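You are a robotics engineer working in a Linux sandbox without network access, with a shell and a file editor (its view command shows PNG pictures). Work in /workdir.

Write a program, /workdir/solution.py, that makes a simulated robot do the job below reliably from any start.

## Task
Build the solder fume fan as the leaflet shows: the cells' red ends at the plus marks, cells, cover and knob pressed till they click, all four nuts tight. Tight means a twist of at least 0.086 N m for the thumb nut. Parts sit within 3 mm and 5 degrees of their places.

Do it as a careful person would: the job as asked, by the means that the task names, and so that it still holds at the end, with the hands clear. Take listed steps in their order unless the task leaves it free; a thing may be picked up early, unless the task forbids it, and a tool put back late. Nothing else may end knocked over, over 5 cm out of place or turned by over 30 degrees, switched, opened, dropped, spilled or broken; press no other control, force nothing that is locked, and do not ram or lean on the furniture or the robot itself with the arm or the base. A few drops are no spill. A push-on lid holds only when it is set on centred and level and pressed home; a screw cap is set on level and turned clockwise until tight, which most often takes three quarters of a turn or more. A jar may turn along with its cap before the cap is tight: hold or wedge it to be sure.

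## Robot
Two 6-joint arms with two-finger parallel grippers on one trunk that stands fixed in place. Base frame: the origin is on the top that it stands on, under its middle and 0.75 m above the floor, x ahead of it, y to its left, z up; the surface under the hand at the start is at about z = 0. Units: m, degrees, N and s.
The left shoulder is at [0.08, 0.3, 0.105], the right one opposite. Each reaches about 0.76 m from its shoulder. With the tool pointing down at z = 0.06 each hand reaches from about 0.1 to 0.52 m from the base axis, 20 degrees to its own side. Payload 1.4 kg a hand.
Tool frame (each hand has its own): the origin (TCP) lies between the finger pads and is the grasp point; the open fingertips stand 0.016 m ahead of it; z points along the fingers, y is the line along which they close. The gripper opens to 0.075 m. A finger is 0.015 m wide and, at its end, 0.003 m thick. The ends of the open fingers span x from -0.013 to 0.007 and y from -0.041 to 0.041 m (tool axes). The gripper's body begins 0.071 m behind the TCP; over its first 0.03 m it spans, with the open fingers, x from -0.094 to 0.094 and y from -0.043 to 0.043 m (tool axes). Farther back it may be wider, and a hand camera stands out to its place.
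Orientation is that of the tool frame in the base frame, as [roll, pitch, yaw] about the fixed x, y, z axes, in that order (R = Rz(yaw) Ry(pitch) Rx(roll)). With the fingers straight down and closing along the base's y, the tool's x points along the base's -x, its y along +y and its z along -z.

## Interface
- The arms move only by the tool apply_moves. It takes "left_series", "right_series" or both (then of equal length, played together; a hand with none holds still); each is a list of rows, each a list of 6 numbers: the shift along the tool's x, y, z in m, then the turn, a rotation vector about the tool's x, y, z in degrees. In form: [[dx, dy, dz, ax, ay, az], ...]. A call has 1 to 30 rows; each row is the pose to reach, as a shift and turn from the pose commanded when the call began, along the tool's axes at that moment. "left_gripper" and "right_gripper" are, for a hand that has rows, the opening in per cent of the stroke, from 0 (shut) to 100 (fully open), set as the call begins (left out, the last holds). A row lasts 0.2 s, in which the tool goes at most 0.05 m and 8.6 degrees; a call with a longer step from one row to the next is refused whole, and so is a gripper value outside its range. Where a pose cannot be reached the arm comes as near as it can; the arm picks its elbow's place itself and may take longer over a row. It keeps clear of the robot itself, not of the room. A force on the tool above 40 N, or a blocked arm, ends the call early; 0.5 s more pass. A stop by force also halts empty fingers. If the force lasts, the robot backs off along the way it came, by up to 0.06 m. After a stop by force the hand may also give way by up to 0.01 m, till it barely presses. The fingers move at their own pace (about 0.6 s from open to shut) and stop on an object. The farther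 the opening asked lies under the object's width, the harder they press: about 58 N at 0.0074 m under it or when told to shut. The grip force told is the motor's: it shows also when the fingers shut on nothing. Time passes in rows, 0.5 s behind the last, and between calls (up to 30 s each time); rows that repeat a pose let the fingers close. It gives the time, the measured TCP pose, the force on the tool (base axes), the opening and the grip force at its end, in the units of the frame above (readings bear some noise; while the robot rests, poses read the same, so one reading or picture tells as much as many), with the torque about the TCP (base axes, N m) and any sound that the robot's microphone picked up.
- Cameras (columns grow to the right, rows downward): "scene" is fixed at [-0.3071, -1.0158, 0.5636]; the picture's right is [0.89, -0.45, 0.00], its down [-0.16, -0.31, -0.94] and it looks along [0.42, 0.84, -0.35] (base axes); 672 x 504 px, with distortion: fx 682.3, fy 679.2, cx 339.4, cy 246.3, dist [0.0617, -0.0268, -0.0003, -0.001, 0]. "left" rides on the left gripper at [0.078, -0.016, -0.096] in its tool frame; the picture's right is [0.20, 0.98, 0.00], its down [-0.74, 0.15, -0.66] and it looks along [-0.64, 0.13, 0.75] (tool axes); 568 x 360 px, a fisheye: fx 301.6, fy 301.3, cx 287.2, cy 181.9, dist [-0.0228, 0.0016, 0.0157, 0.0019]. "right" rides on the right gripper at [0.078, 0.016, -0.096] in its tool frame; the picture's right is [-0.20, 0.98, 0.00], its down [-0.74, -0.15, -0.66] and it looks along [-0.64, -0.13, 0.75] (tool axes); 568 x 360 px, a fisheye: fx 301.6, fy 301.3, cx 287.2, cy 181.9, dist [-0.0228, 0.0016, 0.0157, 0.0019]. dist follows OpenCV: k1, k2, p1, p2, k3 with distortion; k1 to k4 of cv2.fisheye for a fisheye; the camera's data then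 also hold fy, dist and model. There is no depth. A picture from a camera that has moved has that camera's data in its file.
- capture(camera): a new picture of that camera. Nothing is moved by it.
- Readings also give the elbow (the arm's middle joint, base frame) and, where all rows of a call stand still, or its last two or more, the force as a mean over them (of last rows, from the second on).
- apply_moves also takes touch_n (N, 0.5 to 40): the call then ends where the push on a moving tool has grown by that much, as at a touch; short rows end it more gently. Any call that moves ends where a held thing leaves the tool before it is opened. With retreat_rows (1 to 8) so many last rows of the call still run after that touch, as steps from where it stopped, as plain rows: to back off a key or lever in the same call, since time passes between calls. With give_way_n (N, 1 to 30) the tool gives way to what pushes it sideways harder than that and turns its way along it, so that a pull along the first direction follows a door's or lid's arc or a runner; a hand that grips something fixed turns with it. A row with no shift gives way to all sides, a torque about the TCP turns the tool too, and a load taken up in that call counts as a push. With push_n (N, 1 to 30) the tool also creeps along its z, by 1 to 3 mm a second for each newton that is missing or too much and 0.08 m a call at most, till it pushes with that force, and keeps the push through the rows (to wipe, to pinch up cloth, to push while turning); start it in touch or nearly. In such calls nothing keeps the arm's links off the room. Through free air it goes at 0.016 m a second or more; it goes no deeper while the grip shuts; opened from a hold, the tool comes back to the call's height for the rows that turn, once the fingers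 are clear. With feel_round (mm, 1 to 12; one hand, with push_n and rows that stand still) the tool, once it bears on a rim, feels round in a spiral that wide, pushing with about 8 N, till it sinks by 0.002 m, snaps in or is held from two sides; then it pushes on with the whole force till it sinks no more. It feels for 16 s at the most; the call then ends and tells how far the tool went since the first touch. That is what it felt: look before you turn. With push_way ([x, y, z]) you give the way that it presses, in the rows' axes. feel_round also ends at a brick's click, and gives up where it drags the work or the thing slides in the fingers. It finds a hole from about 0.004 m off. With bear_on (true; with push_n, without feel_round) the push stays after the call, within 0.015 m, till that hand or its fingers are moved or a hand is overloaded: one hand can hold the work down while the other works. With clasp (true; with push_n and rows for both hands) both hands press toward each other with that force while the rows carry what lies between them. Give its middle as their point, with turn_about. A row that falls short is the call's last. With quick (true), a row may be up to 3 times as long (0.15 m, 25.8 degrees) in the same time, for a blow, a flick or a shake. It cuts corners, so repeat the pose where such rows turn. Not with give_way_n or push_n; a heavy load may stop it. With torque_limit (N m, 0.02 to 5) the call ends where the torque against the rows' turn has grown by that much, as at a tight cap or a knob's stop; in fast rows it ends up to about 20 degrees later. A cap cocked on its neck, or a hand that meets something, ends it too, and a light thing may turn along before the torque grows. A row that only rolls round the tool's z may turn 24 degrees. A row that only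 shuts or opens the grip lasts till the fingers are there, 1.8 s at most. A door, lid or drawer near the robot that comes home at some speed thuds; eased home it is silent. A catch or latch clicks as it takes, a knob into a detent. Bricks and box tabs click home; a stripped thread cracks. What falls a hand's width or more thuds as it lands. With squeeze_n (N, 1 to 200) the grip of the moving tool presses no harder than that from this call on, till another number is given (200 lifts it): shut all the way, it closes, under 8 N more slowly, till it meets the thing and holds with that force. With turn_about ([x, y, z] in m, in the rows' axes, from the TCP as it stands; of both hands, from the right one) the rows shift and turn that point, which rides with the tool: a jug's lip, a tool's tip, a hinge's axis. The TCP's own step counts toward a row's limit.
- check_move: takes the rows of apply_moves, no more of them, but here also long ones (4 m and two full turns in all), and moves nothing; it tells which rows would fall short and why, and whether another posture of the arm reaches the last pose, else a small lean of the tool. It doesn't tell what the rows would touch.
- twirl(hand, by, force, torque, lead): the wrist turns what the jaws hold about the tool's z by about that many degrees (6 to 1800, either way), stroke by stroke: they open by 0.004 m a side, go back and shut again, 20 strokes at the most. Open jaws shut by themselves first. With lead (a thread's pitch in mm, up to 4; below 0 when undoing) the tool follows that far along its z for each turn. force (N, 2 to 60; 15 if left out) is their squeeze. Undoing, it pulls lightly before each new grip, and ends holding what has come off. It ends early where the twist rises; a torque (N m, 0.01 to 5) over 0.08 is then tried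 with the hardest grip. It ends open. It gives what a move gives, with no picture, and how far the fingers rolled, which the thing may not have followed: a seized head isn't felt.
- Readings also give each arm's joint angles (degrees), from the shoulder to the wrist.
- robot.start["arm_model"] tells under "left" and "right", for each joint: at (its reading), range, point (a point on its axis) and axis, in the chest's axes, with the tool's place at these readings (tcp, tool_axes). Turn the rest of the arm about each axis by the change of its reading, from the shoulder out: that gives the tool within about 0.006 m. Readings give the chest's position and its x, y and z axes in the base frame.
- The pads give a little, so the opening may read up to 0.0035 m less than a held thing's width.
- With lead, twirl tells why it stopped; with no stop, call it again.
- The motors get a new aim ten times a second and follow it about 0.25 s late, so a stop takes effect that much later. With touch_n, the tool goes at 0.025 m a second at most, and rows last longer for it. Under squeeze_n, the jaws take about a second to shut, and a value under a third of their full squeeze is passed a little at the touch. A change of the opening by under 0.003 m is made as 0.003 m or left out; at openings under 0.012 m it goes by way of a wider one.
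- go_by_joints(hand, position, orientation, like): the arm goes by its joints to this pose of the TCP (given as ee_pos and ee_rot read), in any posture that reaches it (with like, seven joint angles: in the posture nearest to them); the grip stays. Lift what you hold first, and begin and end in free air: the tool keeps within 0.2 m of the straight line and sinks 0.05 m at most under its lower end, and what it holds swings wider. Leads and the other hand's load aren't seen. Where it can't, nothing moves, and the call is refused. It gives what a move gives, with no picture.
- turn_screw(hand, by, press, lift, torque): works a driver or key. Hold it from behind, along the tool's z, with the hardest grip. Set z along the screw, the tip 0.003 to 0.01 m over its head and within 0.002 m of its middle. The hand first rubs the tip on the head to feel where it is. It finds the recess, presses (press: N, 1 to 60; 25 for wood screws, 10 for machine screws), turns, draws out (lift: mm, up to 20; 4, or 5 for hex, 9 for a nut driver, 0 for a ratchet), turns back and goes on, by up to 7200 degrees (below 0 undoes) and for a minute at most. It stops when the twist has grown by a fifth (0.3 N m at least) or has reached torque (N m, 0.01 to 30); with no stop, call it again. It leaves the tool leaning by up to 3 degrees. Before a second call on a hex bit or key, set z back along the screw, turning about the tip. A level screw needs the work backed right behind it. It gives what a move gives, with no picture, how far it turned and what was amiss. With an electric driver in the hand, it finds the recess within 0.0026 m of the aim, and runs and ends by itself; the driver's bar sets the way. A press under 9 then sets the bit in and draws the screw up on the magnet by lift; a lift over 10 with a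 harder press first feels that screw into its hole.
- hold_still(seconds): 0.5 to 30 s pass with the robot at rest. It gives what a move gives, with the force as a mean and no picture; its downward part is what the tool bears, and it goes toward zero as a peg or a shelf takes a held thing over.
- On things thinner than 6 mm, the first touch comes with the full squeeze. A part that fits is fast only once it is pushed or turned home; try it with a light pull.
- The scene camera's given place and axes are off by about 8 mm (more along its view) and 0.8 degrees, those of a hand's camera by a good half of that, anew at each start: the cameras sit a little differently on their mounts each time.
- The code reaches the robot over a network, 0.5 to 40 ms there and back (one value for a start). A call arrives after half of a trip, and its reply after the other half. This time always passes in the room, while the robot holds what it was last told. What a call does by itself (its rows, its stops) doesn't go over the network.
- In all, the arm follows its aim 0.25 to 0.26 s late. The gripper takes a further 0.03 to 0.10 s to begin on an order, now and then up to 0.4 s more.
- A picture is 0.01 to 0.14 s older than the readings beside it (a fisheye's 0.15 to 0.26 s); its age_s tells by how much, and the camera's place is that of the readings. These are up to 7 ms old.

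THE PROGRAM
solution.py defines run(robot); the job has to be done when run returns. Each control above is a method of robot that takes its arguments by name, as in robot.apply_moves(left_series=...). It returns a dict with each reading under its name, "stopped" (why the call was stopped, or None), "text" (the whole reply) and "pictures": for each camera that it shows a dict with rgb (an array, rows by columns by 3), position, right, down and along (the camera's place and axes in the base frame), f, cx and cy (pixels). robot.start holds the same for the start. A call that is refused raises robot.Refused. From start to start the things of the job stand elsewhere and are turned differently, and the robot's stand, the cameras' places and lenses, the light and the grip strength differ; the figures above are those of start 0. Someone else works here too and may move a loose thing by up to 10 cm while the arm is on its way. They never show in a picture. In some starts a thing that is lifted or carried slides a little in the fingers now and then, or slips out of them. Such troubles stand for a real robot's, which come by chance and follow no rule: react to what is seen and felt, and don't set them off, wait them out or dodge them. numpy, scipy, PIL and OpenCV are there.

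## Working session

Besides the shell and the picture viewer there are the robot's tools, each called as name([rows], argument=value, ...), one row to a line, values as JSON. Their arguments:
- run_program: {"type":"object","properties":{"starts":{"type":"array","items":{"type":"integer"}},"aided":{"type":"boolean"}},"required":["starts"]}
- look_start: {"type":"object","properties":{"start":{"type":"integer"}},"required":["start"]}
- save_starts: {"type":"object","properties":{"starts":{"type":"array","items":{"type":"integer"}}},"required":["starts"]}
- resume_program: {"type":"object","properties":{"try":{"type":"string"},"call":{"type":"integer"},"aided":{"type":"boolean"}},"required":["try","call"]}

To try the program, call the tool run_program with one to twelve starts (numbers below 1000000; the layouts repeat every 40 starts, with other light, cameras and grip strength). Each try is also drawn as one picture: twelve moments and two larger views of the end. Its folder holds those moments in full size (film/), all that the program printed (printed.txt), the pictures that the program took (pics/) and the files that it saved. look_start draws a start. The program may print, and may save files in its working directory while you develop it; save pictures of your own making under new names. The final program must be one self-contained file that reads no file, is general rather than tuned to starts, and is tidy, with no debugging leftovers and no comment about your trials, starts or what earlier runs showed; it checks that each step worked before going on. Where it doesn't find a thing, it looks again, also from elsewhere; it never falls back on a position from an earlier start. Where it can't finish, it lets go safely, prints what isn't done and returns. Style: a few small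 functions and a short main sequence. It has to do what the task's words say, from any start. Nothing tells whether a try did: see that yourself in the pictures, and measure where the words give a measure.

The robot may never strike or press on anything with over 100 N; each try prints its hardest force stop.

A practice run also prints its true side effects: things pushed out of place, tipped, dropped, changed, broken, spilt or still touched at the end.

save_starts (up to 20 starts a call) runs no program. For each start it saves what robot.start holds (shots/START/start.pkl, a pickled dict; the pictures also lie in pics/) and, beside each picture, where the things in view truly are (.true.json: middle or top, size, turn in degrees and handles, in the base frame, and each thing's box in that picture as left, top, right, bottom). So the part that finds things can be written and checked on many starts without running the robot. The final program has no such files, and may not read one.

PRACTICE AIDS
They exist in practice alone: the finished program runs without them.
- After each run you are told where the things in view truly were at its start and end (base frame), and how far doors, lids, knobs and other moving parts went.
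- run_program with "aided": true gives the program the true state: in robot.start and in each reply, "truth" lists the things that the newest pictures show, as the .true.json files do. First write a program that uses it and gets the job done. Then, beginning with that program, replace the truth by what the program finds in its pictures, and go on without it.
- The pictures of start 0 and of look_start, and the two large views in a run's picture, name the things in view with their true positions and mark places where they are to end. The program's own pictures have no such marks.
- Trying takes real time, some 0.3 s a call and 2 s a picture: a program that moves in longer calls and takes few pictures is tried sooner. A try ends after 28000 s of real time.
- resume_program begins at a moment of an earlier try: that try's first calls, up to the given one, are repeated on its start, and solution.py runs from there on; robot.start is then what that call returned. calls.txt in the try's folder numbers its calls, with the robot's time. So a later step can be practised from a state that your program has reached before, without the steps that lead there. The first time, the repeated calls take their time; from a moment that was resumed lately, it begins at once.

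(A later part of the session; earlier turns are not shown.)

```bash
cd /workdir; cat src/g_bench.py src/h_plan.py
```

```text
# ---------------------------------------------------------------- the bench

KIT = {'cover': 1, 'fan': 1, 'frame': 1, 'guard': 1, 'cell': 2, 'filter': 1, 'nut': 4, 'knob': 1, 'spacer': 4}
LEVELS = {'guard': (13, 0), 'cell': (14, 9)}  # heights of a part's origin on the tray and on the table
LOOKOUTS = [  # x, y toward the arm's side, z, heading toward the other side, lean
    (.30, .30, .14, 0, 0), (.34, .16, .14, 20, 5), (.28, .04, .135, 10, 10), (.17, .15, .15, -15, 0),
    (.18, .20, .16, 75, 0), (.14, .12, .14, 120, 0), (.30, .10, .135, 130, 0), (.29, .32, .15, 105, 0)]
FULLY_OPEN, FAINT = 0.075, 0.42
MAP_CELL = 3 * MM


def lookouts(arm, swivel=0.0):
    return [arm.eased(pointing_down((x, arm.sign * y, z), arm.sign * (swivel - heading), lean))
            for x, y, z, heading, lean in LOOKOUTS]


class Bench:
    """The arms, the parts and what is known of them."""

    def __init__(self, robot):
        self.belief = Belief()
        self.arms = [Arm(robot, side, self.belief) for side in ('left', 'right')]
        self.base, self.trunk, self.sighting = Thing(self.belief, 'base'), Thing(self.belief, 'trunk'), Frame(self.belief)
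        self.things = [self.base, self.trunk] + [Thing(self.belief, kind) for kind, count in KIT.items() for _ in range(count)]
        self.first_doubts = np.diag(self.belief.P).copy()
        self.view, self.clutter, self.searches, self.blocked = None, None, 0, []

    def known(self):
        return [thing for thing in self.things if thing.known and (not isinstance(thing.parent, Thing) or thing.parent.known)]

    def held(self, arm):
        return next((thing for thing in self.known() if thing.parent is arm.tool), None)

    def routes(self, arm, T, gap):
        """Ways over to T at travelling height, those first that keep clear of the robot's own body."""
        trunk, tight = Obstacles([self.trunk]), []
        ends = arm.aloft(arm.tool.T), arm.aloft(T)
        for least_x, least_y in ((-1, -1), (0.14, -1), (-1, 0.16), (0.2, -1), (0.25, -1)):
            out = [pose((max(E[0, 3], least_x), arm.sign * max(arm.sign * E[1, 3], least_y), E[2, 3]), E[:3, :3]) for E in ends]
            route = np.clip([arm.tool.angles_for(E) for E in (*out, ends[1])], LOWEST + 1, HIGHEST - 1)
            if not np.isnan(route).any():
                room = np.array([trunk.clearances(arm, arm.tool.pose_at(q), gap).min() for q in joint_path([arm.aim, *route])])
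                if room.min() > 0.012:
                    yield route
                else:
                    tight.append((np.exp(-room / (3 * MM)).max() + 0.01 * len(tight), route))
        yield from (route for _, route in sorted(tight, key=lambda option: option[0]))

    def travel(self, arm, T, gap=None):
        """Rises, swings over and comes down to T. The fingers move only once the hand is up."""
        with contextlib.suppress(OutOfReach):
            if arm.aloft(arm.tool.T)[2, 3] > arm.tool.T[2, 3] + 5 * MM:
                arm.glide(arm.aloft(arm.tool.T), rest=0)
        for route in itertools.islice(self.routes(arm, T, round(max(arm.tool.gap, gap or 0), 2)), 3):
            with contextlib.suppress(OutOfReach):
                return arm.swing([*route, arm.tool.angles_for(T)], gap=gap)
        raise OutOfReach('no way leads to a pose')

    def park(self, arm):
        if not arm.parked:
            self.travel(arm, pointing_down((0.27, 0.37 * arm.sign, 0.16), 15 * arm.sign))
            arm.parked = True

    def bring(self, arm, T, gap=None):
        """Takes a hand to T, or as near as it gets, with the other arm out of the way."""
        self.park(self.arms[arm is self.arms[0]])
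        self.travel(arm, arm.eased(T), gap)

    def observe(self, view, wanted, **options):
        return observe(self.belief, view, self.known(), wanted, **options)

    def look(self, arm):
        """Takes a picture. Gives the things that show where they should."""
        self.view = arm.view()
        return self.observe(self.view, self.known(), least=FAINT)

    def sight(self, arm, doubts):
        """Looks at things that may have strayed by the given variances, or by more. Gives those that don't show."""
        for thing, variances in doubts.items():
            thing.loosen(variances)
        self.look(arm)
        scores = {thing: self.showing(thing) for thing in doubts}
        for thing, widening in itertools.product(doubts, (10, 60)):
            if scores[thing] < 0.6:
                before = self.belief.saved()
                thing.loosen(doubts[thing] * widening)
                self.observe(self.view, self.family(thing), least=FAINT)
                if self.showing(thing) > max(scores[thing] + 0.12, 0.5):
                    scores[thing] = self.showing(thing)
                else:
                    self.belief.x, self.belief.P = before
        return [thing for thing in doubts if scores[thing] <= FAINT]

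    def family(self, thing):
        return [other for other in self.known() if thing in (other, other.parent)]

    def showing(self, thing):
        """The share of a thing's edges, or of a large part on it, that the last picture showed."""
        return max(share for other, (share, size) in self.view.scores.items()
                   if other is thing or size > 40 and getattr(other, 'parent', None) is thing)

    def fit_mount(self, views):
        """Finds how the camera sits on the hand from the fingers, which stay sharp in the mean picture."""
        mean = copy.copy(views[0])
        mean.rgb = np.mean([view.rgb for view in views], axis=0)
        for widest in (40, 25, 12):
            fit_view(self.belief, mean, [], [], widest)
        for view in views:
            self.observe(view, [], widest=4)

    def fit_base(self, views):
        """Finds the base in the pictures of an arm whose errors are not yet known."""
        belief, base, was_known = self.belief, self.base, self.base.known
        sightings = sorted([(*candidates('base', [view], 1, 0)[0], view) for view in views], key=lambda s: -s[0])
        for _, T, view in sightings:
            before = belief.saved()
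            if not was_known:
                base.put(None, T, lying(50, 30))
            now = view.tool.q, view.tool.play, view.tool.gap
            view.tool.arrive(*view.readings)
            self.sighting.put(view.tool.camera, inverse(view.T) @ T, np.zeros(6))
            J, miss = base.jacobian() - self.sighting.jacobian(), twist_between(base.T, self.sighting.T)
            step, belief.P = belief.weigh(J, 1 / spread(5, 5, 1e3, 1e3, 1e3, 4), miss)
            belief.x += step
            found = self.observe(view, [base], least=0.7)
            view.tool.arrive(*now)
            if found and view.scores[base][1] > 100:
                return [self.observe(other, [base], least=0.65) for _, _, other in sightings]
            belief.x, belief.P, base.known = *before, was_known
        raise Setback('the base was not found')

    def adopt(self, thing, T, views, parent=None, shift=2.5, least=0.55):
        """Checks a place where a thing may lie against the pictures that show it best."""
        before = *self.belief.saved(), thing.parent, thing.anchor
        thing.put(parent, T, lying(shift, 5, 1.5 if thing.kind in LEVELS else 0.15))
        weights = np.array([view.shades_at(thing.T[None, None, :3, 3])[1].item() for view in views])
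        best = [views[k] for k in np.argsort(-weights)[:3] if weights[k] > max(0.25 * weights.max(), 0.05)]
        agreeing = [view for view in best if thing in self.observe(view, self.family(thing), least=least)]
        if 2 * len(agreeing) > len(best) and not thing.mistaken(agreeing[0]):
            return True
        self.belief.x, self.belief.P, thing.parent, thing.anchor, thing.known = *before, False
        return False

    def overlaps(self, T):
        return any(solid.distance(act(inverse(place), T[None, :3, 3] + 2 * MM * UP)).min() < 3 * MM
                   for thing in self.known() for solid, place in thing.pieces())

    def leads(self, thing, views):
        """The free places in these pictures that look most like a thing."""
        found = [c for level in LEVELS.get(thing.kind, (0,)) for c in candidates(thing.kind, views, KIT.get(thing.kind, 1) + 3, level)]
        found.sort(key=lambda c: -c[0])
        if thing is self.base:
            return [T @ flat_pose((0, 0, 0), yaw) for _, T in found for yaw in (0, 180)]
        return [T for score, T in found if score > 0.25 and not self.overlaps(T)]

    def seek(self, thing, views):
        """Looks in these pictures for a thing whose place is not known."""
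        if thing is self.trunk:
            guesses = sorted(itertools.product(np.arange(-2, 3) * 0.012, repeat=2), key=np.linalg.norm)
            return any(self.adopt(thing, pose((*guess, 0)), views, shift=6, least=0.7) for guess in guesses)
        return any(self.adopt(thing, T, views) for T in self.leads(thing, views))

    def take_stock(self, views):
        """Calibrates both arms and finds the parts, from pictures of the whole table."""
        for arm in self.arms:
            own = [view for view in views if view.tool is arm.tool]
            self.fit_mount(own)
            self.fit_base(own)
        for _ in range(2):
            for thing in self.things:
                if not thing.known:
                    self.seek(thing, views)
            for view in views:
                self.observe(view, self.known())
            self.belief.P = np.diag(self.first_doubts)
            for thing in self.known():
                thing.put(None, flat_pose(thing.T[:3, 3] * (1, 1, thing.kind in LEVELS), yaw_of(thing.T)),
                          lying(10, 5 * (thing is not self.trunk), 1.5 if thing.kind in LEVELS else 0.15))
            for view in views:
                self.observe(view, self.known(), widest=4)
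        if not self.trunk.known:
            self.trunk.put(None, pose(), np.zeros(6))
        self.clutter = (chart(views, field_grid(MAP_CELL, 0), ['table'])[0]['table'] < 0.45) & ~self.footprints(self.known(), 8 * MM)

    def footprints(self, things, margin):
        """A map of where these things stand."""
        covered = np.zeros(field_grid(MAP_CELL, 0).shape[:2], np.uint8)
        for solid, T in [piece for thing in things for piece in thing.pieces()]:
            outline = cv2.convexHull(np.round((act(T, solid.points)[:, :2] - FIELD[0]) / MAP_CELL).astype(np.int32)[:, ::-1].copy())
            cv2.fillConvexPoly(covered, outline, 1)
        return cv2.distanceTransform(1 - covered, cv2.DIST_L2, 3) * MAP_CELL <= margin

    def survey(self):
        """Pictures of the whole table."""
        views = []
        for arm in self.arms:
            for T in lookouts(arm, 8 * self.searches):
                self.travel(arm, T)
                views.append(arm.view())
            self.park(arm)
        self.searches += 1
        return views

    def inspect(self, thing, place, heading):
        """Looks steeply down on a place, toward that heading if an arm can. Tells whether the thing is there."""
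        planner = Planner(self, thing)
        stations = [(arm, pointing_down((*place[:2], 0.115), heading + swivel, lean), abs(swivel) / 120 + lean / 15)
                    for arm in self.arms for swivel in range(-180, 180, 30) for lean in (0, 15, 30)]
        arm, T, _ = min(stations, key=lambda s: planner.cost(s[0], s[1], FULLY_OPEN, 0) + s[2])
        self.look_from(arm, T)
        if np.linalg.norm(thing.T[:3, 3] - place) < 0.01 and self.adopt(thing, thing.local, [self.view], thing.parent, 1.5):
            return True
        return any(np.linalg.norm(T[:2, 3] - place[:2]) < 0.06 and self.adopt(thing, T, [self.view], None, 3 + 3 * (thing is self.base), 0.6)
                   for T in self.leads(thing, [self.view]))

    def look_from(self, arm, T):
        self.bring(arm, T, None if self.held(arm) else FULLY_OPEN)
        self.look(arm)

    def find(self, thing):
        """Looks for a thing where it was thought to be, then from ever farther around, and closely at all that looks like it."""
        thing.known, self.searches = False, self.searches + 1
        last, checked = thing.T[:3, 3], []
        stations = [(arm, T) for arm in self.arms for T in lookouts(arm, 12 * np.sin(self.searches))]
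        stations.sort(key=lambda s: np.linalg.norm(s[1][:2, 3] - 0.08 * s[1][:2, 0] - last[:2]) + 0.1 * s[0].parked)
        with contextlib.suppress(OutOfReach):
            if last.any() and self.inspect(thing, last, 70 * self.searches):
                return
        for arm, T in stations:
            with contextlib.suppress(OutOfReach):
                self.look_from(arm, T)
                eye = self.view.T[:3, 3]
                for place in [T[:3, 3] for T in self.leads(thing, [self.view])][:2]:
                    if all(np.linalg.norm(place - other) > 0.025 for other in checked):
                        checked.append(place)
                        if self.inspect(thing, place, np.degrees(np.arctan2(*(place - eye)[1::-1]))):
                            return
        raise Lost(f'the {thing.kind} was not found')


# ---------------------------------------------------------------- choosing grips

GRIPS = {  # width, height of the fingertips over the part's origin, step between headings, opening to each side
    'cell': (18, -4, 180, 4), 'cover': (58, 11, 180, 7), 'knob': (16.5, 4, 15, 6), 'spacer': (12.8, 2, 15, 6),
    'fan': (60, 12, 90, 7), 'frame': (60, 3.5, 90, 7), 'filter': (39, 3.5, 90, 6), 'guard': (60, 0, 90, 7),
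    'nut': (16.9, 3.5, 15, 6)}
LEANS = (0, 10, 20, 30, -10, -20)
BODY = [block(98, 88, -101, -62, 'finger', (-44, 0)), block(58, 58, -190, -101, 'finger', (-44, 0)),
        block(80, 44, -124, -90, 'finger', (22, 0))]
CAMERA_BOX = block(44, 44, -145, -88, 'finger', (86, 0), 10)


def open_gap(kind):
    return (GRIPS[kind][0] + 2 * GRIPS[kind][3]) * MM


def grip_pose(kind, heading, lean):
    """A tool pose in a part's frame."""
    return pointing_down((0, 0, (GRIPS[kind][1] + 0.08 * abs(lean)) * MM), heading, lean) @ pose(-FINGER_TIP * MM * UP)


def symmetric_turns(kind):
    return [flat_pose((0, 0, 0), yaw) for yaw in range(0, 360, SYMMETRY[kind] or GRIPS[kind][2])]


@functools.cache
def hand_points(arm, gap):
    """Points on the edges of a hand, in the tool frame, and its pieces."""
    pieces = hand_pieces(np.eye(4), gap)[:-1] + [(solid, np.eye(4)) for solid in BODY] + [(CAMERA_BOX, pose((0, -0.018 * arm.sign, 0)))]
    return np.concatenate([act(T, solid.points[::1 if solid.centre[2] > -0.01 else 4]) for solid, T in pieces]), pieces


def pillar_room(arm, T, gap):
    """How far a hand stays, by its readings, outside the envelope that the controller keeps round a pillar, its foot and the upper arm."""
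    joints, _, read = arm_chain(arm.tool.angles_for(T))
    points, lens = hand_points(arm, gap)[0], act(read, np.array([0.09, -0.02 * arm.sign, -0.136]))
    x, y, z = act(arm.pillar @ read, points[points[:, 0] < 0.01]).T
    x, y = x - 0.06, abs(y) - 0.3
    pillar = np.linalg.norm([x, y, z - np.clip(z, 0.038, 0.108)], axis=0).min() - 0.061
    foot = np.linalg.norm(np.maximum([abs(x) - 0.036, abs(y) - 0.1, z - 0.052], 0), axis=0).min() - 0.009
    upper_arm = np.linalg.norm(np.linspace(joints[1], joints[2], 20) - lens, axis=1).min() - 0.063
    return np.nan_to_num(np.min([pillar, foot, upper_arm, np.linalg.norm(np.maximum(lens, (-1, -1, 0))) - 0.087]), nan=1)


class Obstacles:
    """Things that the hand has to keep clear of, as far as they rise over a floor."""

    def __init__(self, things, floor=0.0):
        self.pieces = [(solid, inverse(T), act(T, solid.points[::1 + len(solid.points) // 150]), act(T, solid.centre),
                        4 * MM * (thing.kind == 'trunk')) for thing in things for solid, T in thing.pieces()
                       if not solid.painted and act(T, solid.points)[:, 2].max() > floor]

    def clearances(self, arm, T, gap):
        """The distances from a hand to the pillars and to the pieces near it."""
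        points, own = hand_points(arm, gap)
        points, back = act(T, points), inverse(T)

        def from_hand(places):
            return np.min([solid.distance(act(back, places) - place[:3, 3]) for solid, place in own], 0)

        away = from_hand(np.array([piece[3] for piece in self.pieces]))
        return np.array([min(solid.distance(act(into, points)).min(), from_hand(theirs).min()) - margin
                         for (solid, into, theirs, _, margin), far in zip(self.pieces, away) if far < solid.radius + 0.015]
                        + [pillar_room(arm, T, gap) + 2 * MM])


class Planner:
    """Rates hand poses by the room that the joints and the things around leave them."""

    def __init__(self, bench, moved, floor=0.0):
        self.bench, self.kind = bench, moved.kind
        self.obstacles = Obstacles([thing for thing in bench.known() if thing is not moved], floor)
        self.trunk = Obstacles([bench.trunk])

    def cost(self, arm, T, gap, rise):
        """What speaks against a hand pose that is reached from straight above."""
        angles = [arm.tool.angles_for(E) for E in (T, raised(T, rise))]
        room = min(map(joint_room, angles))
        if room < 1.5:
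            return np.inf
        points = act(T, hand_points(arm, gap)[0])
        cells = np.clip((points[:, :2] - FIELD[0]) / MAP_CELL, 0, np.subtract(self.bench.clutter.shape, 1)).astype(int)
        lowness = np.exp(-points[:, 2] / 0.02)
        to_leaflet = (0.5 + 0.55 * points[:, 2] - points[:, 0]).min()
        way_down = [self.trunk.clearances(arm, raised(T, z), gap).min() for z in (0.04, 0.08, 0.12) if T[0, 3] < 0.22]
        return (4 / room + (angles[0][5] / 120) ** 2 + np.exp(-to_leaflet / 0.02)
                + 6 * np.exp(-np.r_[self.obstacles.clearances(arm, T, gap), min(way_down, default=1) + 3 * MM] / (2.5 * MM)).sum()
                + 6 * lowness @ self.bench.clutter[tuple(cells.T)] / (lowness.sum() + 5)
                + sum(4 * np.exp(-rows_apart(T, B, 0.005) ** 2 / 8) for B in self.bench.blocked))

    def ratings(self, place, gap, rise):
        """For each arm and each kind of grip on a part at this place: the least cost, and that grip."""
        rated = {}
        for arm, lean, heading in itertools.product(self.bench.arms, LEANS, range(0, 360, GRIPS[self.kind][2])):
            G, key = grip_pose(self.kind, heading, lean), (arm, lean, heading % (SYMMETRY[self.kind] or 1))
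            cost = self.cost(arm, place @ G, gap, rise) + (lean / 21) ** 2
            if key not in rated or cost < rated[key][0]:
                rated[key] = cost, G
        return rated

    def spots(self, thing, count=3):
        """Places on the table with room for a part."""
        bench, grid = self.bench, field_grid(MAP_CELL, LEVELS.get(thing.kind, (0,))[-1] * MM)
        taken = bench.clutter | bench.footprints([other for other in bench.known() if other is not thing], 0)
        room = cv2.distanceTransform(1 - taken.astype(np.uint8), cv2.DIST_L2, 3) * MAP_CELL
        score = np.minimum(room - max(solid.radius for solid in SOLIDS[thing.kind]), 0.025)
        score -= 0.12 * np.hypot(grid[..., 0] - 0.26, 0.6 * grid[..., 1])
        for _ in range(count):
            spot = grid[np.unravel_index(score.argmax(), score.shape)]
            score[np.linalg.norm(grid - spot, axis=-1) < 0.07] = -1
            yield spot
```

```bash
cd /workdir; cat src/i_job.py
```

```text
# ---------------------------------------------------------------- taking and leaving parts

class Step:
    """A kind of part, its seat on the base, and how high over the seat it first touches."""

    def __init__(self, kind, at, height, entry):
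        self.kind, self.seat, self.entry = kind, pose(np.r_[at, height] * MM), entry * MM
        self.floor = (height + (entry if kind == 'filter' else 0) + 2.5) * MM  # the fingers stay over this
        self.part, self.clicked, self.done = None, False, False


SOFT_GRIPS = {'spacer': 0.0092, 'filter': 0.036}  # openings that hold these without squashing them
REGRIP_COST = 2.5
IN_HAND = spread(0.7, 0.1, 0.7, 0.1, 1.5, 0.1)


def holds(arm, kind):
    return arm.clasps() and -3.6 < arm.tool.gap / MM - GRIPS[kind][0] < 0.4


def head_room(kind):
    """How far a hand must rise from its grip till the fingertips are over the part."""
    return max(solid.points[:, 2].max() for solid in SOLIDS[kind]) - GRIPS[kind][1] * MM + 4 * MM


def snug_gap(kind):
    return (GRIPS[kind][0] + 5) * MM


def require(bench, arm, doubts):
    """Looks at some things. One that doesn't show is a setback, and has to be found again unless it is held."""
    for thing in bench.sight(arm, doubts):
        thing.known = thing.parent is arm.tool
        raise Setback(f'the {thing.kind} is not where it should be')


def seat_ratings(bench, thing, step):
    return Planner(bench, thing, step.floor).ratings(bench.base.T @ step.seat, snug_gap(step.kind), step.entry + 8 * MM)


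def choose_grip(bench, parts, step):
    """The part, arm and grip that serve a step best, and the least cost that any grip has at the seat."""
    seats = seat_ratings(bench, parts[0], step)
    ideal = min(cost for cost, _ in seats.values())
    options = [(cost + min(seats[key][0], ideal + REGRIP_COST + 0.5), thing, key[0], G) for thing in parts
               for key, (cost, G) in Planner(bench, thing).ratings(thing.T, open_gap(step.kind), head_room(step.kind)).items()]
    cost, thing, arm, G = min(options, key=lambda option: option[0])
    if cost == np.inf:
        raise Setback(f'the {step.kind} or its seat is out of reach')
    return thing, arm, G, ideal


def approach(bench, arm, thing, G):
    """Brings the open fingers down round a part, looking on the way."""
    bench.blocked.append(thing.T @ G)
    bench.bring(arm, raised(thing.T @ G, head_room(thing.kind) + 0.026), open_gap(thing.kind))
    require(bench, arm, {thing: pushed(1.5, 1)})
    arm.glide(raised(thing.T @ G, head_room(thing.kind)))
    require(bench, arm, {thing: pushed(0.7, 0.5)})
    trim = np.array([0, 0, -1.5 * MM, 0, 0, 0])
    for tolerance in np.linspace(1.3, 2.3, 5) * MM:
        arm.glide(nudged(thing.T @ G, trim), shift=0.01)
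        require(bench, arm, {thing: pushed(0.7, 0.5)})
        miss = twist_between(arm.tool.T, thing.T @ G) * (1, 1, 1, 0, 0, bool(SYMMETRY[thing.kind]))
        if np.linalg.norm(miss * (1, 1, 0.6, 0, 0, 0.02)) < tolerance:
            return bench.blocked.pop()
        trim = np.clip(trim + 0.6 * miss, -0.008, 0.008)
    raise Setback(f'the fingers did not get down round the {thing.kind}')


def pick(bench, arm, thing, G):
    """Grips a part and lifts it a little. The fingers square and centre it as they shut."""
    approach(bench, arm, thing, G)
    arm.grip(SOFT_GRIPS.get(thing.kind, 0), rows=5)
    if not holds(arm, thing.kind):
        raise Setback(f'the fingers did not get hold of the {thing.kind}')
    H = inverse(arm.tool.T) @ thing.T
    if SYMMETRY[thing.kind]:
        k = np.abs(H[1, :3]).argmax()
        H[:3, :3] = Rotation.align_vectors([(0, 1, 0)], [H[:3, k] * np.sign(H[1, k])])[0].as_matrix() @ H[:3, :3]
    H[1, 3] = 0
    thing.put(arm.tool, H, spread(0.7, 0.25, 0.6, 0.4, 1, 0.4))
    arm.glide(arm.eased(raised(arm.tool.T, 0.03)))
    require(bench, arm, {thing: IN_HAND})


def let_go(arm, thing, parent, place, variances):
    """Opens the fingers a little and draws them straight up, clear of the rods."""
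    arm.grip(snug_gap(thing.kind))
    thing.put(parent, place, variances)
    arm.glide(arm.eased(raised(arm.tool.T, max(0.095 - arm.tool.T[2, 3], 0.02))))


def put_aside(bench, arm, thing, step):
    """Sets a held part down on the bare table, turned so that a good grip for its seat can be had."""
    kind, planner, options = thing.kind, Planner(bench, thing), []
    seats = seat_ratings(bench, thing, step)
    for spot, yaw in itertools.product(planner.spots(thing), range(0, SYMMETRY[kind] or 1, 30)):
        place = flat_pose(spot, yaw)
        onward = min(cost + seats[key][0] for key, (cost, _) in planner.ratings(place, open_gap(kind), head_room(kind)).items())
        options += [(min(onward, 50) + planner.cost(arm, place @ S @ inverse(thing.local), snug_gap(kind), 0.02), place @ S)
                    for S in symmetric_turns(kind)]
    place = min(options, key=lambda option: option[0])[1]
    bench.bring(arm, raised(place @ inverse(thing.local), 0.03))
    bench.sight(arm, {thing: IN_HAND})
    arm.glide(arm.eased(raised(place @ inverse(thing.local), -3 * MM)), shift=0.008)
    let_go(arm, thing, None, flat_pose((*thing.T[:2, 3], place[2, 3]), yaw_of(thing.T)), lying(1.5, 3))


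# ---------------------------------------------------------------- fitting parts

CLICKING = ('cell', 'cover', 'knob')


class Fitting:
    """Guides a held part onto its seat."""

    def __init__(self, bench, arm, step, ideal):
        self.bench, self.arm, self.step, self.thing, self.trim = bench, arm, step, step.part, np.zeros(6)
        planner, grip = Planner(bench, self.thing, step.floor), inverse(self.thing.local)
        cost, self.seat = min(((planner.cost(arm, bench.base.T @ step.seat @ S @ grip, snug_gap(step.kind), step.entry + 8 * MM),
                                step.seat @ S) for S in symmetric_turns(step.kind)), key=lambda option: option[0])
        if cost > ideal + REGRIP_COST:
            raise Setback(f'the {step.kind} needs another grip')
        arm.sounds = ''

    def hand(self):
        """The hand's pose with the part on its seat."""
        return self.bench.base.T @ self.seat @ inverse(self.thing.local)

    def height(self):
        return self.thing.T[2, 3] - (self.bench.base.T @ self.seat)[2, 3]

    def move(self, *heights, shift=0.005):
        self.arm.glide(*(nudged(raised(self.hand(), height), self.trim) for height in heights), shift=shift)
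        if not holds(self.arm, self.step.kind):
            raise Setback(f'the {self.step.kind} has slipped')

    def enter(self):
        """Hovers over the seat, lines the part up by sight and lowers it till it has gone in."""
        bench, arm, thing, entry = self.bench, self.arm, self.thing, self.step.entry
        guided, doubts = thing.kind in ('cell', 'cover'), {bench.base: pushed(0.5, 0.3)}
        bench.bring(arm, raised(self.hand(), entry + 0.02))
        require(bench, arm, {thing: IN_HAND, bench.base: pushed(1, 0.5)})
        for attempt in range(10):
            self.move(entry + 8 * MM, entry + MM)
            require(bench, arm, doubts)
            miss = twist_between(arm.tool.T, self.hand()) * (1, 1, 0, 0, 0, bool(SYMMETRY[thing.kind]))
            self.trim += 0.55 * miss
            if np.linalg.norm(miss * (1, 1, 1, 1, 1, 0.035)) < (1.3 if guided else 0.7 + 0.05 * attempt) * MM:
                self.move(entry - 7 * MM)
                if guided or self.height() < entry - (1.1 if thing.kind == 'nut' else 2.5) * MM:
                    return
                if thing.kind != 'filter':  # the touch may have shifted it; the filter shows too badly here to tell
                    doubts[thing] = IN_HAND / 4
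        raise Setback(f'the {thing.kind} did not go in')

    def press_home(self):
        """Lowers the part onto its seat, and presses one that clicks till it does."""
        kind, entry = self.step.kind, self.step.entry
        for height in np.linspace(entry - 7 * MM, -4 * MM, int(entry / 0.025) + 2)[1:]:
            self.move(height, shift=0.006)
        forces = [7, 12, 17, 22, 27, 32] if kind in CLICKING else [5, 9, 13]
        while not self.clicked() and (kind in CLICKING or self.height() > 2.5 * MM):
            if not forces:
                raise Setback(f'the {kind} did not go home')
            self.arm.bear_down(nudged(self.hand(), self.trim), self.thing.local[:3, 3], forces.pop(0))
        self.move(self.height() - 2 * MM, shift=0.008)

    def clicked(self):
        return 'snap' in self.arm.sounds

    def lower(self):
        """The filter drops into its pocket, a nut gets its first turn, and all else is taken right down."""
        if self.thing.kind == 'filter':
            self.move(6 * MM)
        elif self.thing.kind == 'nut':
            G = flat_pose((0, 0, 0), yaw_of(self.bench.base.T @ self.seat)) @ inverse(self.thing.local)
            Wrench(self.bench, self.arm, self.step, G).stroke()
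        else:
            self.press_home()

    def finish(self):
        """Brings the part home, lets go and looks at it. Only a part that cannot be fast yet is ever lifted off again."""
        bench, thing, doubt = self.bench, self.thing, spread(0.5, 0.5, 1, 1, 1, 1)
        try:
            self.lower()
        except Setback:
            if self.arm.clasps() and not self.clicked() and thing.kind != 'nut':
                raise
        self.step.clicked = self.clicked()
        let_go(self.arm, thing, bench.base, raised(self.seat, self.height() * (thing.kind == 'nut')), doubt)
        require(bench, self.arm, {bench.base: pushed(1, 0.5)} | ({} if self.step.clicked else {thing: doubt}))


def seated(bench, step, height=2.5 * MM):
    """Whether a step's part has clicked, or has been seen at its seat or at most so high over it."""
    if step.kind in CLICKING:
        return step.clicked
    if not (step.part and step.part.known and step.part.parent is bench.base):
        return False
    T, period = inverse(step.seat) @ step.part.local, SYMMETRY[step.kind] or 1e-3
    return (np.linalg.norm(T[:2, 3]) < 2.5 * MM and abs(T[2, 3]) < height and tilt_of(T) < 4.5
            and abs((yaw_of(T) + period / 2) % period - period / 2) < 4.5)


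# ---------------------------------------------------------------- tightening nuts

TIGHT = 0.13  # N m, with a margin over the 0.086 asked for


class Wrench:
    """Turns a nut on its rod, stroke by stroke, with the whole hand going round the rod."""

    def __init__(self, bench, arm, step, G):
        self.bench, self.arm, self.step, self.G, self.angle, self.turned = bench, arm, step, G, 0.0, 0.0

    def hand(self, angle, press=0.0):
        rod = self.bench.base.T @ self.step.seat
        return flat_pose((*rod[:2, 3], self.step.part.T[2, 3] - press), angle) @ self.G

    def height(self):
        return self.step.part.T[2, 3] - (self.bench.base.T @ self.step.seat)[2, 3]

    def limit(self, way):
        """The angle at which a turn clockwise (-1) or back (1) runs out of room."""
        trunk = Obstacles([self.bench.trunk])
        for angle in self.angle + way * np.arange(0, 300, 5):
            T = self.hand(angle + 5 * way)
            if joint_room(self.arm.tool.angles_for(T)) < 3 or trunk.clearances(self.arm, T, open_gap('nut')).min() < 5 * MM:
                break
        return angle

    def sweep(self, way, pace, press=0.0, wait=0, **options):
        """Turns as far as there is room, by pace degrees a row. Tells whether the torque limit ended it."""
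        end = self.limit(way)
        angles = np.r_[[self.angle] * wait, self.angle + (end - self.angle) * eased_steps(abs(end - self.angle) / pace), end, end]
        stopped = self.arm.send([self.arm.tool.angles_for(self.hand(angle, press)) for angle in angles], quick=True, **options)
        self.angle = (yaw_of(self.arm.tool.T @ inverse(self.G)) - end + 30) % 360 + end - 30 if stopped else end
        return stopped

    def stroke(self):
        """One turn clockwise, slower near the seat. Tells whether the nut has come tight."""
        start = self.angle
        stopped = self.sweep(-1, 15 if self.height() > 0.4 * MM else 10, 2.5 * MM, torque_limit=TIGHT)
        self.turned += max(start - self.angle, 60)
        return stopped and self.height() < 1.2 * MM


def widest_wrench(bench, step):
    """The arm, wound back round a nut, that can make the longest strokes."""
    options = []
    for arm, heading in itertools.product(bench.arms, range(0, 360, 60)):
        wrench = Wrench(bench, arm, step, raised(grip_pose('nut', heading, 0), MM))
        wrench.angle = end = wrench.limit(-1)
        wrench.angle = wrench.limit(1)
        options.append((wrench.angle - end - 25 * arm.parked, wrench))
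    return max(options, key=lambda option: option[0])[1]


def tighten(bench, step):
    """Screws a nut down till it sits on the guard and resists with enough twist."""
    wrench, progress = widest_wrench(bench, step), []
    arm, drift = wrench.arm, {step.part: spread(0.3, 0.3, 0.7, 0.3, 0.3, 0), bench.base: pushed(1, 1)}
    bench.bring(arm, raised(wrench.hand(wrench.angle), 0.03), open_gap('nut'))
    require(bench, arm, drift)
    arm.glide(wrench.hand(wrench.angle), shift=0.01)
    require(bench, arm, drift)
    while all(wrench.turned - turned < 1100 or height - wrench.height() > 0.5 * MM for turned, height in progress):
        progress.append((wrench.turned, wrench.height()))
        arm.send([arm.tool.angles_for(wrench.hand(wrench.angle))] * 4, gap=0)
        if not holds(arm, 'nut'):
            break
        if wrench.stroke():
            arm.grip(open_gap('nut'))
            return arm.glide(arm.eased(raised(arm.tool.T, 0.025)))
        wrench.sweep(1, 20, wait=3, gap=open_gap('nut'))
        require(bench, arm, drift)
    raise Setback('a nut does not come tight')


# ---------------------------------------------------------------- the job

def leaflet():
    return ([Step('cell', HOLDER + bay, 27, 12) for bay in BAYS] + [Step('cover', HOLDER, 16, 20), Step('knob', SHAFT, 18, 9.6)]
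            + [Step('spacer', STACK + hole, 16, 57) for hole in HOLES]
            + [Step('fan', STACK, 25, 48), Step('frame', STACK, 50, 23), Step('filter', STACK, 52, 10), Step('guard', STACK, 62, 11)]
            + [Step('nut', STACK + hole, 67.4, 5.6) for hole in HOLES])


def empty_hands(bench, step):
    """Lets go of what has not been lifted, puts a held part aside, or notes that it has been dropped."""
    for arm in bench.arms:
        if arm.clasps() and not bench.held(arm):
            arm.grip(arm.tool.gap + 8 * MM)
    if not bench.base.known:
        bench.find(bench.base)
    for arm in bench.arms:
        thing = bench.held(arm)
        if thing and arm.clasps():
            put_aside(bench, arm, thing, step)
        elif thing:
            thing.put(None, flat_pose(thing.T[:3, 3] * (1, 1, 0)), np.zeros(6))
            thing.known = False


def mount(bench, step, parts):
    """Fetches the handiest of some parts, or the one that sits badly, and puts it on its seat."""
    step.part, arm, G, ideal = choose_grip(bench, [thing for thing in parts if thing.parent] or parts, step)
    pick(bench, arm, step.part, G)
    fitting = Fitting(bench, arm, step, ideal)
    fitting.enter()
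    fitting.finish()


def try_step(bench, step, parts):
    empty_hands(bench, step)
    for thing in sorted(parts, key=lambda thing: thing is not step.part):
        if not thing.known and (thing is step.part or not any(other.known for other in parts)):
            with contextlib.suppress(Lost):
                bench.find(thing)
    parts = [thing for thing in parts if thing.known]
    if not parts:
        raise Lost(f'no {step.kind} was found')
    if not seated(bench, step, 4.8 * MM if step.kind == 'nut' else 2.5 * MM):
        mount(bench, step, parts)
    if step.kind == 'nut' and seated(bench, step, 4.8 * MM):
        tighten(bench, step)
    if not seated(bench, step):
        raise Setback(f'the {step.kind} is not on its seat')


def carry_out(bench, step, steps):
    """Does a step, trying again after setbacks."""
    step.done, patience = False, 12
    parts = [thing for thing in bench.things if thing.kind == step.kind and not any(s.done and s.part is thing for s in steps)]
    while patience > 0:
        try:
            try_step(bench, step, parts)
            step.done = True
            return
        except Setback as setback:
            print(f'Setback: {setback}.')
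            patience -= setback.cost
    empty_hands(bench, step)
    raise Setback(f'the {step.kind} could not be fitted')


def run(robot):
    bench, steps = Bench(robot), leaflet()
    try:
        bench.take_stock(bench.survey())
        for step in steps + steps[-4:]:  # the nuts are tried a second time once all are on
            carry_out(bench, step, steps)
    except Setback as setback:
        print(f'Giving up: {setback}.')
    for arm in bench.arms:
        with contextlib.suppress(Setback):
            bench.park(arm)
    undone = [step.kind for step in steps if not step.done]
    print('Not done: ' + ', '.join(undone) + '.' if undone else 'The fume fan is built.')
```

```bash
cd /workdir; cat dev/tr.py dev/mk.sh dev/build.sh dev/nt.sh dev/rp.py dev/dv.py dev/ed.py dev/load.py dev/pv.py
```

```text
"""tracing wrapper"""
import load,harness,traceback,resource
from load import *
from harness import Proxy
cv2.setNumThreads(1)
OUT=['notes.txt']
def note(*a):
    t=Proxy.log[-1][3].get('t',0) if Proxy.log else 0
    with open(OUT[0],'a') as f: print('%d t%.0f'%(Proxy.n,t or 0),*a,file=f)
def tw(v): return '[%s|%s]'%(' '.join('%.1f'%x for x in v[:3]*1e3),' '.join('%.1f'%x for x in np.degrees(v[3:])))
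def wrap(owner,name,after=None,before=None):
    f=getattr(owner,name)
    def g(*a,**k):
        if before: before(*a,**k)
        r=f(*a,**k)
        if after: after(r,*a,**k)
        return r
    g.__name__=name;setattr(owner,name,g)
def callers():
    return [f for f in traceback.walk_stack(None) if '/dev/' not in f[0].f_code.co_filename]
def rel(bench,t):
    if t.parent is None: return 'at%s%.0f'%((t.T[:3,3]*1e3).round(1),yaw_of(t.T))
    if t.parent is bench.base: return 'on%s y%.0f t%.1f'%((t.local[:3,3]*1e3).round(1),yaw_of(t.local),tilt_of(t.local))
    return 'in'+tw(bench.belief.x[t.block])
def a_sight(r,bench,arm,doubts):
    fr=[f for f,_ in callers() if f.f_code.co_name not in('require','sight','<listcomp>')][0];L=fr.f_locals
    s=' '.join('%s %.2f/%d %s'%(t.kind,*bench.view.scores.get(t,(-1,0)),rel(bench,t)) for t in dict.fromkeys([x for x in [bench.held(arm)] if x]+list(doubts)))
    note(' ',fr.f_code.co_name,arm.side[0],'f%.2f'%bench.view.scores[arm.tool][0],s,'LOST' if r else '','lastmiss'+tw(L['miss']) if 'miss' in L else '')
def a_send(r,arm,aims,gap=None,**o):
    rep=Proxy.log[-1][3];F=np.array(rep[arm.side+'_ft_force'])
    if rep.get('heard') or rep['stopped'] or np.linalg.norm(F)>14: note('   heard',rep.get('heard'),'F',F)
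    if gap is not None and len(aims)<7: note('   grip %.1f -> %.1f %.0fN'%(gap*1e3,arm.tool.gap*1e3,arm.squeeze))
def a_choose(r,bench,parts,step):
    thing,arm,G,ideal=r;T=thing.T@G
    note(' choose',arm.side,rel(bench,thing),'lean %.0f'%((180-tilt_of(G))*-np.sign(G[2,0])),'head %.0f'%((yaw_of(T)+360)%360-180),'ideal %.1f'%ideal)
def a_stroke(r,w): note('   stroke angle %.0f turned %.0f h %.2f'%(w.angle,w.turned,w.height()*1e3),r,Proxy.log[-1][3]['stopped'] and 'STOP',Proxy.log[-1][3][w.arm.side+'_torque'])
def a_bear(r,arm,T,point,force): note('   bear %d z %.1f tilt %.1f'%(force,(arm.tool.T-T)[2,3]*1e3,np.degrees(np.linalg.norm(twist_between(T,arm.tool.T)[3:5]))),Proxy.log[-1][3][arm.side+'_ft_force'],Proxy.log[-1][3][arm.side+'_torque'])
def a_move(r,f,*h,**k):
    if h[-1]<f.step.entry: note('   move %.1f h %.1f'%(h[-1]*1e3,f.height()*1e3),Proxy.log[-1][3][f.arm.side+'_ft_force'],'gap %.1f'%(f.arm.tool.gap*1e3))
STATE={}
def b_step(bench,step,steps):
    STATE.update(bench=bench,steps=steps);note('STEP',steps.index(step),step.kind,'cpu %.0f rss %d'%(time.process_time(),resource.getrusage(0).ru_maxrss/1e3))
    if STATE.get('live'):
        pickle.dump((Proxy.n,bench,steps),open('ck_%d%s.pkl'%(steps.index(step),'b'*step.done),'wb'));harness.finish()
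def a_stock(r,bench,views): note('stock',' '.join('%s:%s'%(t.kind,rel(bench,t) if t.known else 'MISSING') for t in bench.things))
def said(*a):
    e=sys.exception();note('!!',*a,'@'+','.join(x.name for x in traceback.extract_tb(e.__traceback__)[1:] if x.name!='g') if e else '');print(Proxy.n,*a)
def install():
    wrap(Bench,'sight',a_sight);wrap(Arm,'send',a_send);wrap(load,'choose_grip',a_choose);wrap(Wrench,'stroke',a_stroke);wrap(Fitting,'move',a_move);wrap(Arm,'bear_down',a_bear);wrap(Bench,'inspect',lambda r,b,t,p,h:note('  inspect',(p*1e3).round(),r))
    wrap(load,'carry_out',before=b_step);wrap(Bench,'take_stock',a_stock);load.print=said
    wrap(Bench,'find',lambda r,b,t:note(' found',t.kind,rel(b,t)),lambda b,t:note(' find',t.kind));wrap(load,'put_aside',before=lambda b,a,t,s:note(' aside',t.kind))
def go(robot,main=None):
    install();STATE['live']=True;open('src.txt','w').write(os.environ.get('SRC',''))
    pickle.dump({k:v for k,v in robot.start.items() if k!='pictures'},open('start.pkl','wb'))
    try: (main or load.run)(Proxy(robot))
    except Exception: note('CRASH',traceback.format_exc());raise
    finally: harness.finish()
#!/bin/bash
# snapshot src and write a tracing solution.py
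cd /workdir; d=/workdir/tmp/snap_$(date +%d%H%M%S); cp -r src $d
cat > solution.py <<E
import sys,os; sys.path.insert(0,'/workdir/dev'); os.environ['SRC']='$d'
import tr
def run(robot): tr.go(robot)
E
echo $d
#!/bin/bash
# concatenates src into the self-contained solution.py
cd /workdir; cat src/*.py > ${1:-solution.py}; python -m pyflakes ${1:-solution.py} 2>/dev/null; python -c "import ast;ast.parse(open('${1:-solution.py}').read())"; wc -l ${1:-solution.py}
#!/bin/bash
# nt.sh run from to
awk -v a=$2 -v b=$3 '$1>=a && $1<=b' /workdir/runs/$1/notes.txt | sed 's/; the commanded pose is now the measured one//; s/base \([0-9./]*\) at\[[^]]*\][-0-9]*/b\1/; s/ t0  */ /; s/  */ /g' | cut -c1-${4:-170}
"""rp.py run...: replays a run with its own snapshot and dumps the state before each look to tmp/dump/RUN.pkl"""
import sys,os,subprocess
if len(sys.argv)>2:
    import multiprocessing.pool as mp
    mp.ThreadPool(2).map(lambda r:subprocess.run([sys.executable,__file__,r]),sys.argv[1:]);sys.exit()
RUN='/workdir/runs/'+sys.argv[1];os.environ['SRC']=open(RUN+'/src.txt').read()
import load,tr
from load import *
from harness import Proxy
log=pickle.load(open(RUN+'/calls.pkl','rb'))
caps=[l[0] for l in log if l[1]=='capture']
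fs=sorted([x for x in glob.glob(RUN+'/pics/*.png') if '/000_' not in x],key=lambda x:int(x.split('/')[-1].split('_')[0]))[-len(caps):]
def picture(n):
    p=fs[caps.index(n)];j=json.load(open(p[:-3]+'json'));j['rgb']=np.ascontiguousarray(cv2.imread(p)[:,:,::-1]);return j
class Done(BaseException): pass
class Replay:
    Refused=KeyError;start=pickle.load(open(RUN+'/start.pkl','rb'))
    def next(s,name):
        if Proxy.n>=len(log): raise Done
        l=log[Proxy.n];assert l[1]==name,(l[:2],name);return dict(l[3])
    def apply_moves(s,**k): return s.next('apply_moves')
    def capture(s,camera):
        o=s.next('capture');o['pictures']={camera:picture(Proxy.n+1)};return o
dumps={}
def state(bench):
    v,bench.view=bench.view,None;c,bench.clutter=bench.clutter,None;s=pickle.dumps(bench);bench.view,bench.clutter=v,c;return s
def before(bench,arm,doubts):
    fr=[f for f,_ in tr.callers() if f.f_code.co_name not in('require','sight','<listcomp>')][0];n=Proxy.n+1
    dumps[n]=dict(bench=state(bench),side=arm.side,doubts={bench.things.index(t):v for t,v in doubts.items()},where=fr.f_code.co_name,kinds=[t.kind for t in doubts],pic=fs[caps.index(n)],truth=log[n-1][3].get('truth'))
tr.OUT[0]='/dev/null';tr.wrap(Bench,'sight',before=before);load.print=lambda *a:0
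P=Proxy(Replay());cks=sorted(pickle.load(open(f,'rb'))[0:1]+(f,) for f in glob.glob(RUN+'/ck_*.pkl'))
for k,(n,f) in enumerate(cks):
    Proxy.n,bench,steps=pickle.load(open(f,'rb'))
    try: carry_out(bench,steps[int(os.path.basename(f)[3:-4].rstrip('b'))],steps)
    except (Done,Setback): pass
    except AssertionError as e: print(RUN,f,'diverged',e)
os.makedirs('/workdir/tmp/dump',exist_ok=True);pickle.dump(dumps,open('/workdir/tmp/dump/%s.pkl'%sys.argv[1],'wb'));print(RUN,len(dumps))
"""helpers on dumps"""
import load
from load import *
_D={}
def dump(r):
    if r not in _D: _D.clear();_D[r]=pickle.load(open('/workdir/tmp/dump/%s.pkl'%r,'rb'))
    return _D[r]
def open_at(r,n):
    d=dump(r)[n];b=pickle.loads(d['bench']);arm=[a for a in b.arms if a.side==d['side']][0]
    j=json.load(open(d['pic'][:-3]+'json'));j['rgb']=np.ascontiguousarray(cv2.imread(d['pic'])[:,:,::-1]);arm.view=lambda:View(j,arm.tool)
    return b,arm,{b.things[k]:v for k,v in d['doubts'].items()},d
def overlay(b,arm,txt='',sc=2.4,crop=(140,50,430,260)):
    v=b.view;owners=[arm.tool]+b.known();e,o,J=edge_terms(v,owners,owners);e.search(v,np.full(len(o),2.))
    im=np.ascontiguousarray(show(v,e.pixels,(e.strength*(abs(e.offset)<1.3))>.5,sc,crop));cv2.putText(im,txt,(4,16),0,.55,(0,0,255),2);return im
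def true_of(d,b,thing):
    """the truth's centre of a thing in the frame of the true base"""
    tr=[t for t in d['truth'] if kind_of(t)];base=[t for t in tr if kind_of(t)=='base'];ts=[t for t in tr if kind_of(t)==thing.kind]
    if not base or not ts: return None
    B=flat_pose((*base[0]['centre'][:2],0),base[0]['yaw']);mid=np.mean([s.centre for s in SOLIDS[thing.kind][:1]],0)*(0,0,1)
    mine=act(inverse(b.base.T)@thing.T,mid);t=min(ts,key=lambda t:np.linalg.norm(act(inverse(B),np.array(t['centre']))-mine))
    return (mine-act(inverse(B),np.array(t['centre'])))*1e3,t['tilt']
if __name__=='__main__':
    ims=[]
    for n in map(int,sys.argv[2:]):
        b,arm,db,d=open_at(sys.argv[1],n);b.sight(arm,db);t=list(db)[0]
        ims.append(overlay(b,arm,'%d %s %.2f'%(n,t.kind,b.view.scores[t][0]),*eval(os.environ.get('Z','()'))));print(n,d['where'],b.belief.x[t.block]*[1e3,1e3,1e3,57,57,57],true_of(d,b,t))
    tile(ims,min(2,len(ims)))
def sub(path,a,b,n=1):
    path='/workdir/'+path
    s=open(path).read(); assert s.count(a)>=1,(path,a); assert n==0 or s.count(a)==n,(path,a,s.count(a)); open(path,'w').write(s.replace(a,b))
def cut(path,start,end,new):
    path='/workdir/'+path
    s=open(path).read(); assert s.count(start)==1,(start,s.count(start)); a=s.index(start); b=s.index(end,a+1) if end else len(s); open(path,'w').write(s[:a]+new+s[b:])
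import glob,os,pickle,json,time,sys
os.environ.setdefault('OMP_NUM_THREADS','1');os.environ.setdefault('OPENBLAS_NUM_THREADS','1')
for _f in sorted(glob.glob(os.environ.get('SRC','/workdir/src')+'/*.py')): exec(compile(open(_f).read(),_f,'exec'))
np.set_printoptions(linewidth=200,suppress=True,precision=2)
def show(view,pix=(),good=None,sc=2,crop=None):
    im=(255*np.clip(view.rgb[:,:,::-1]/210.,0,1)**0.65).astype(np.uint8)
    im=cv2.resize(im,None,fx=sc,fy=sc,interpolation=cv2.INTER_CUBIC)
    for i,uv in enumerate(pix):
        cv2.circle(im,tuple((((uv+.5)*sc-.5)*16).astype(int).tolist()),14,(0,255,0) if good is None or good[i] else (255,0,255),-1,cv2.LINE_AA,4)
    im=np.ascontiguousarray(im[::-1,::-1])
    if crop: im=im[int(crop[1]*sc):int(crop[3]*sc),int(crop[0]*sc):int(crop[2]*sc)]
    return im
def tile(ims,cols,name='/workdir/tmp/a.png'):
    ims=list(ims)
    H=max(i.shape[0] for i in ims);W=max(i.shape[1] for i in ims)
    ims=[np.pad(i,((0,H-i.shape[0]),(0,W-i.shape[1]),(0,0))) for i in ims]
    while len(ims)%cols: ims.append(ims[0]*0)
    cv2.imwrite(name,np.vstack([np.hstack(ims[i:i+cols]) for i in range(0,len(ims),cols)]))
KIND={'fume fan base':'base','rubber spacer':'spacer','square fan':'fan','filter frame':'frame','carbon filter':'filter','fan guard':'guard','round cell':'cell','thumb nut':'nut','cell cover':'cover'}
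def kind_of(t): return KIND.get(t['name'],'knob' if 'knob' in t['name'] else None)
def true_pose(t):
    k=kind_of(t); c=t['centre']
    z={'cell':c[2],'guard':t['foot_top_z'][0]}.get(k,0)
    return flat_pose((c[0],c[1],z),t['yaw'])
def nominal(side):
    s=1 if side=='left' else -1
    return pose((.0782,-s*.0163,-.0958),Rotation.from_euler('xyz',(-41.04,0,90-s*11.705),degrees=True).as_matrix())
PIL={'left':np.array([.06,.3,.105]),'right':np.array([.06,-.3,.105])}
def truth_of(s,extra=()):
    tr={}
    for f in glob.glob(f'/workdir/shots/{s%40}/pics/*.true.json'):
        for t in json.load(open(f))['things']: tr[(t['name'],tuple(t['centre'][:2]))]=t
    for t in extra: tr.setdefault((t['name'],tuple(t['centre'][:2])),t)
    return [t for t in tr.values() if kind_of(t)]
class FakeRobot:
    start=pickle.load(open('/workdir/shots/0/start.pkl','rb'))
def load_survey(path,arms):
    L=pickle.load(open(path,'rb'));views=[]
    for l in L:
        t=arms[l['side']].tool;t.q,t.play,t.gap=l['q'],l['play'],l['gap'];v=View(l['pic'],t);v.T=t.camera.T;v.side=l['side'];views.append(v)
    s=int(path.split('start')[1].split('/')[0])
    return views,truth_of(s,[t for l in L for t in l.get('truth') or []])
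def rect(views,T,half,res=.25,power=6):
    g=np.arange(-half,half,res)*MM;X,Y=np.meshgrid(g,-g);P=act(T,np.stack([X,Y,0*X],-1));acc=0;W=1e-12
    for v in views:
        px=v.pixels(P);e=v.T[:3,3];d=np.linalg.norm(P-e,axis=-1);s=slice(None,None,8)
        Tt=v.T@inverse(v.tool.camera.local);pcs=[(so,Tt@pose((0,sd*v.gap/2,0))) for sd in FINGERS for so in FINGERS[sd]]+[(PALM,Tt)]
        free=np.isinf(cast(pcs,e,((P-e)/d[...,None])[s,s].reshape(-1,3))[0]).reshape(d[s,s].shape)
        free=cv2.resize(cv2.erode(free.astype(np.uint8),np.ones((3,3))),d.shape[::-1])
        w=(v.inside(px)*free*(.2/d)**power)[...,None];acc=acc+w*cv2.remap(v.rgb,px.astype(np.float32),None,cv2.INTER_CUBIC);W=W+w
    im=(255*np.clip(acc/W/210,0,1)**.65).astype(np.uint8)[:,:,::-1].copy()
    for k in np.arange(-(half//10)*10,half,10): 
        i=int((k+half)/res);im[i,:6]=im[:6,i]=(0,0,255)
    return im
def calibrated(path):
    B=Belief();arms={s:Arm(FakeRobot,s,B) for s in PIL};views,tr=load_survey(path,arms);things=[]
    for t in tr:
        th=Thing(B,kind_of(t)); th.put(None,true_pose(t),spread(1,1,.15,.15,.15,1)); things.append(th)
    P0=B.P.copy()
    for p in range(3):
        B.P=P0.copy()
        for v in views: observe(B,v,things,things)
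    return B,arms,views,things
def pic_of(run,n):
    """picture taken by call n (by the proxy's count)"""
    caps=[l[0] for l in pickle.load(open(run+'/calls.pkl','rb')) if l[1]=='capture']
    fs=sorted([x for x in glob.glob(run+'/pics/*.png') if '/000_' not in x],key=lambda x:int(x.split('/')[-1].split('_')[0]))[-len(caps):]
    p=fs[caps.index(n)];j=json.load(open(p[:-3]+'json'));j['rgb']=cv2.imread(p)[:,:,::-1];return j
"""pv.py run n1 n2 ...: pictures, turned upright and brightened"""
from load import *
run='/workdir/runs/'+sys.argv[1];ims=[];crop=os.environ.get('CROP','1')
for n in map(int,sys.argv[2:]):
    im=pic_of(run,n)['rgb'][::-1,::-1,::-1];im=(255*np.clip(im/210.,0,1)**.6).astype(np.uint8)
    if crop=='1': im=cv2.resize(im[40:270,130:440],None,fx=1.6,fy=1.6,interpolation=cv2.INTER_CUBIC)
    im=np.ascontiguousarray(im);cv2.putText(im,str(n),(4,16),0,.6,(0,0,255),2);ims.append(im)
tile(ims,min(3 if crop=='1' else 2,len(ims)))
```

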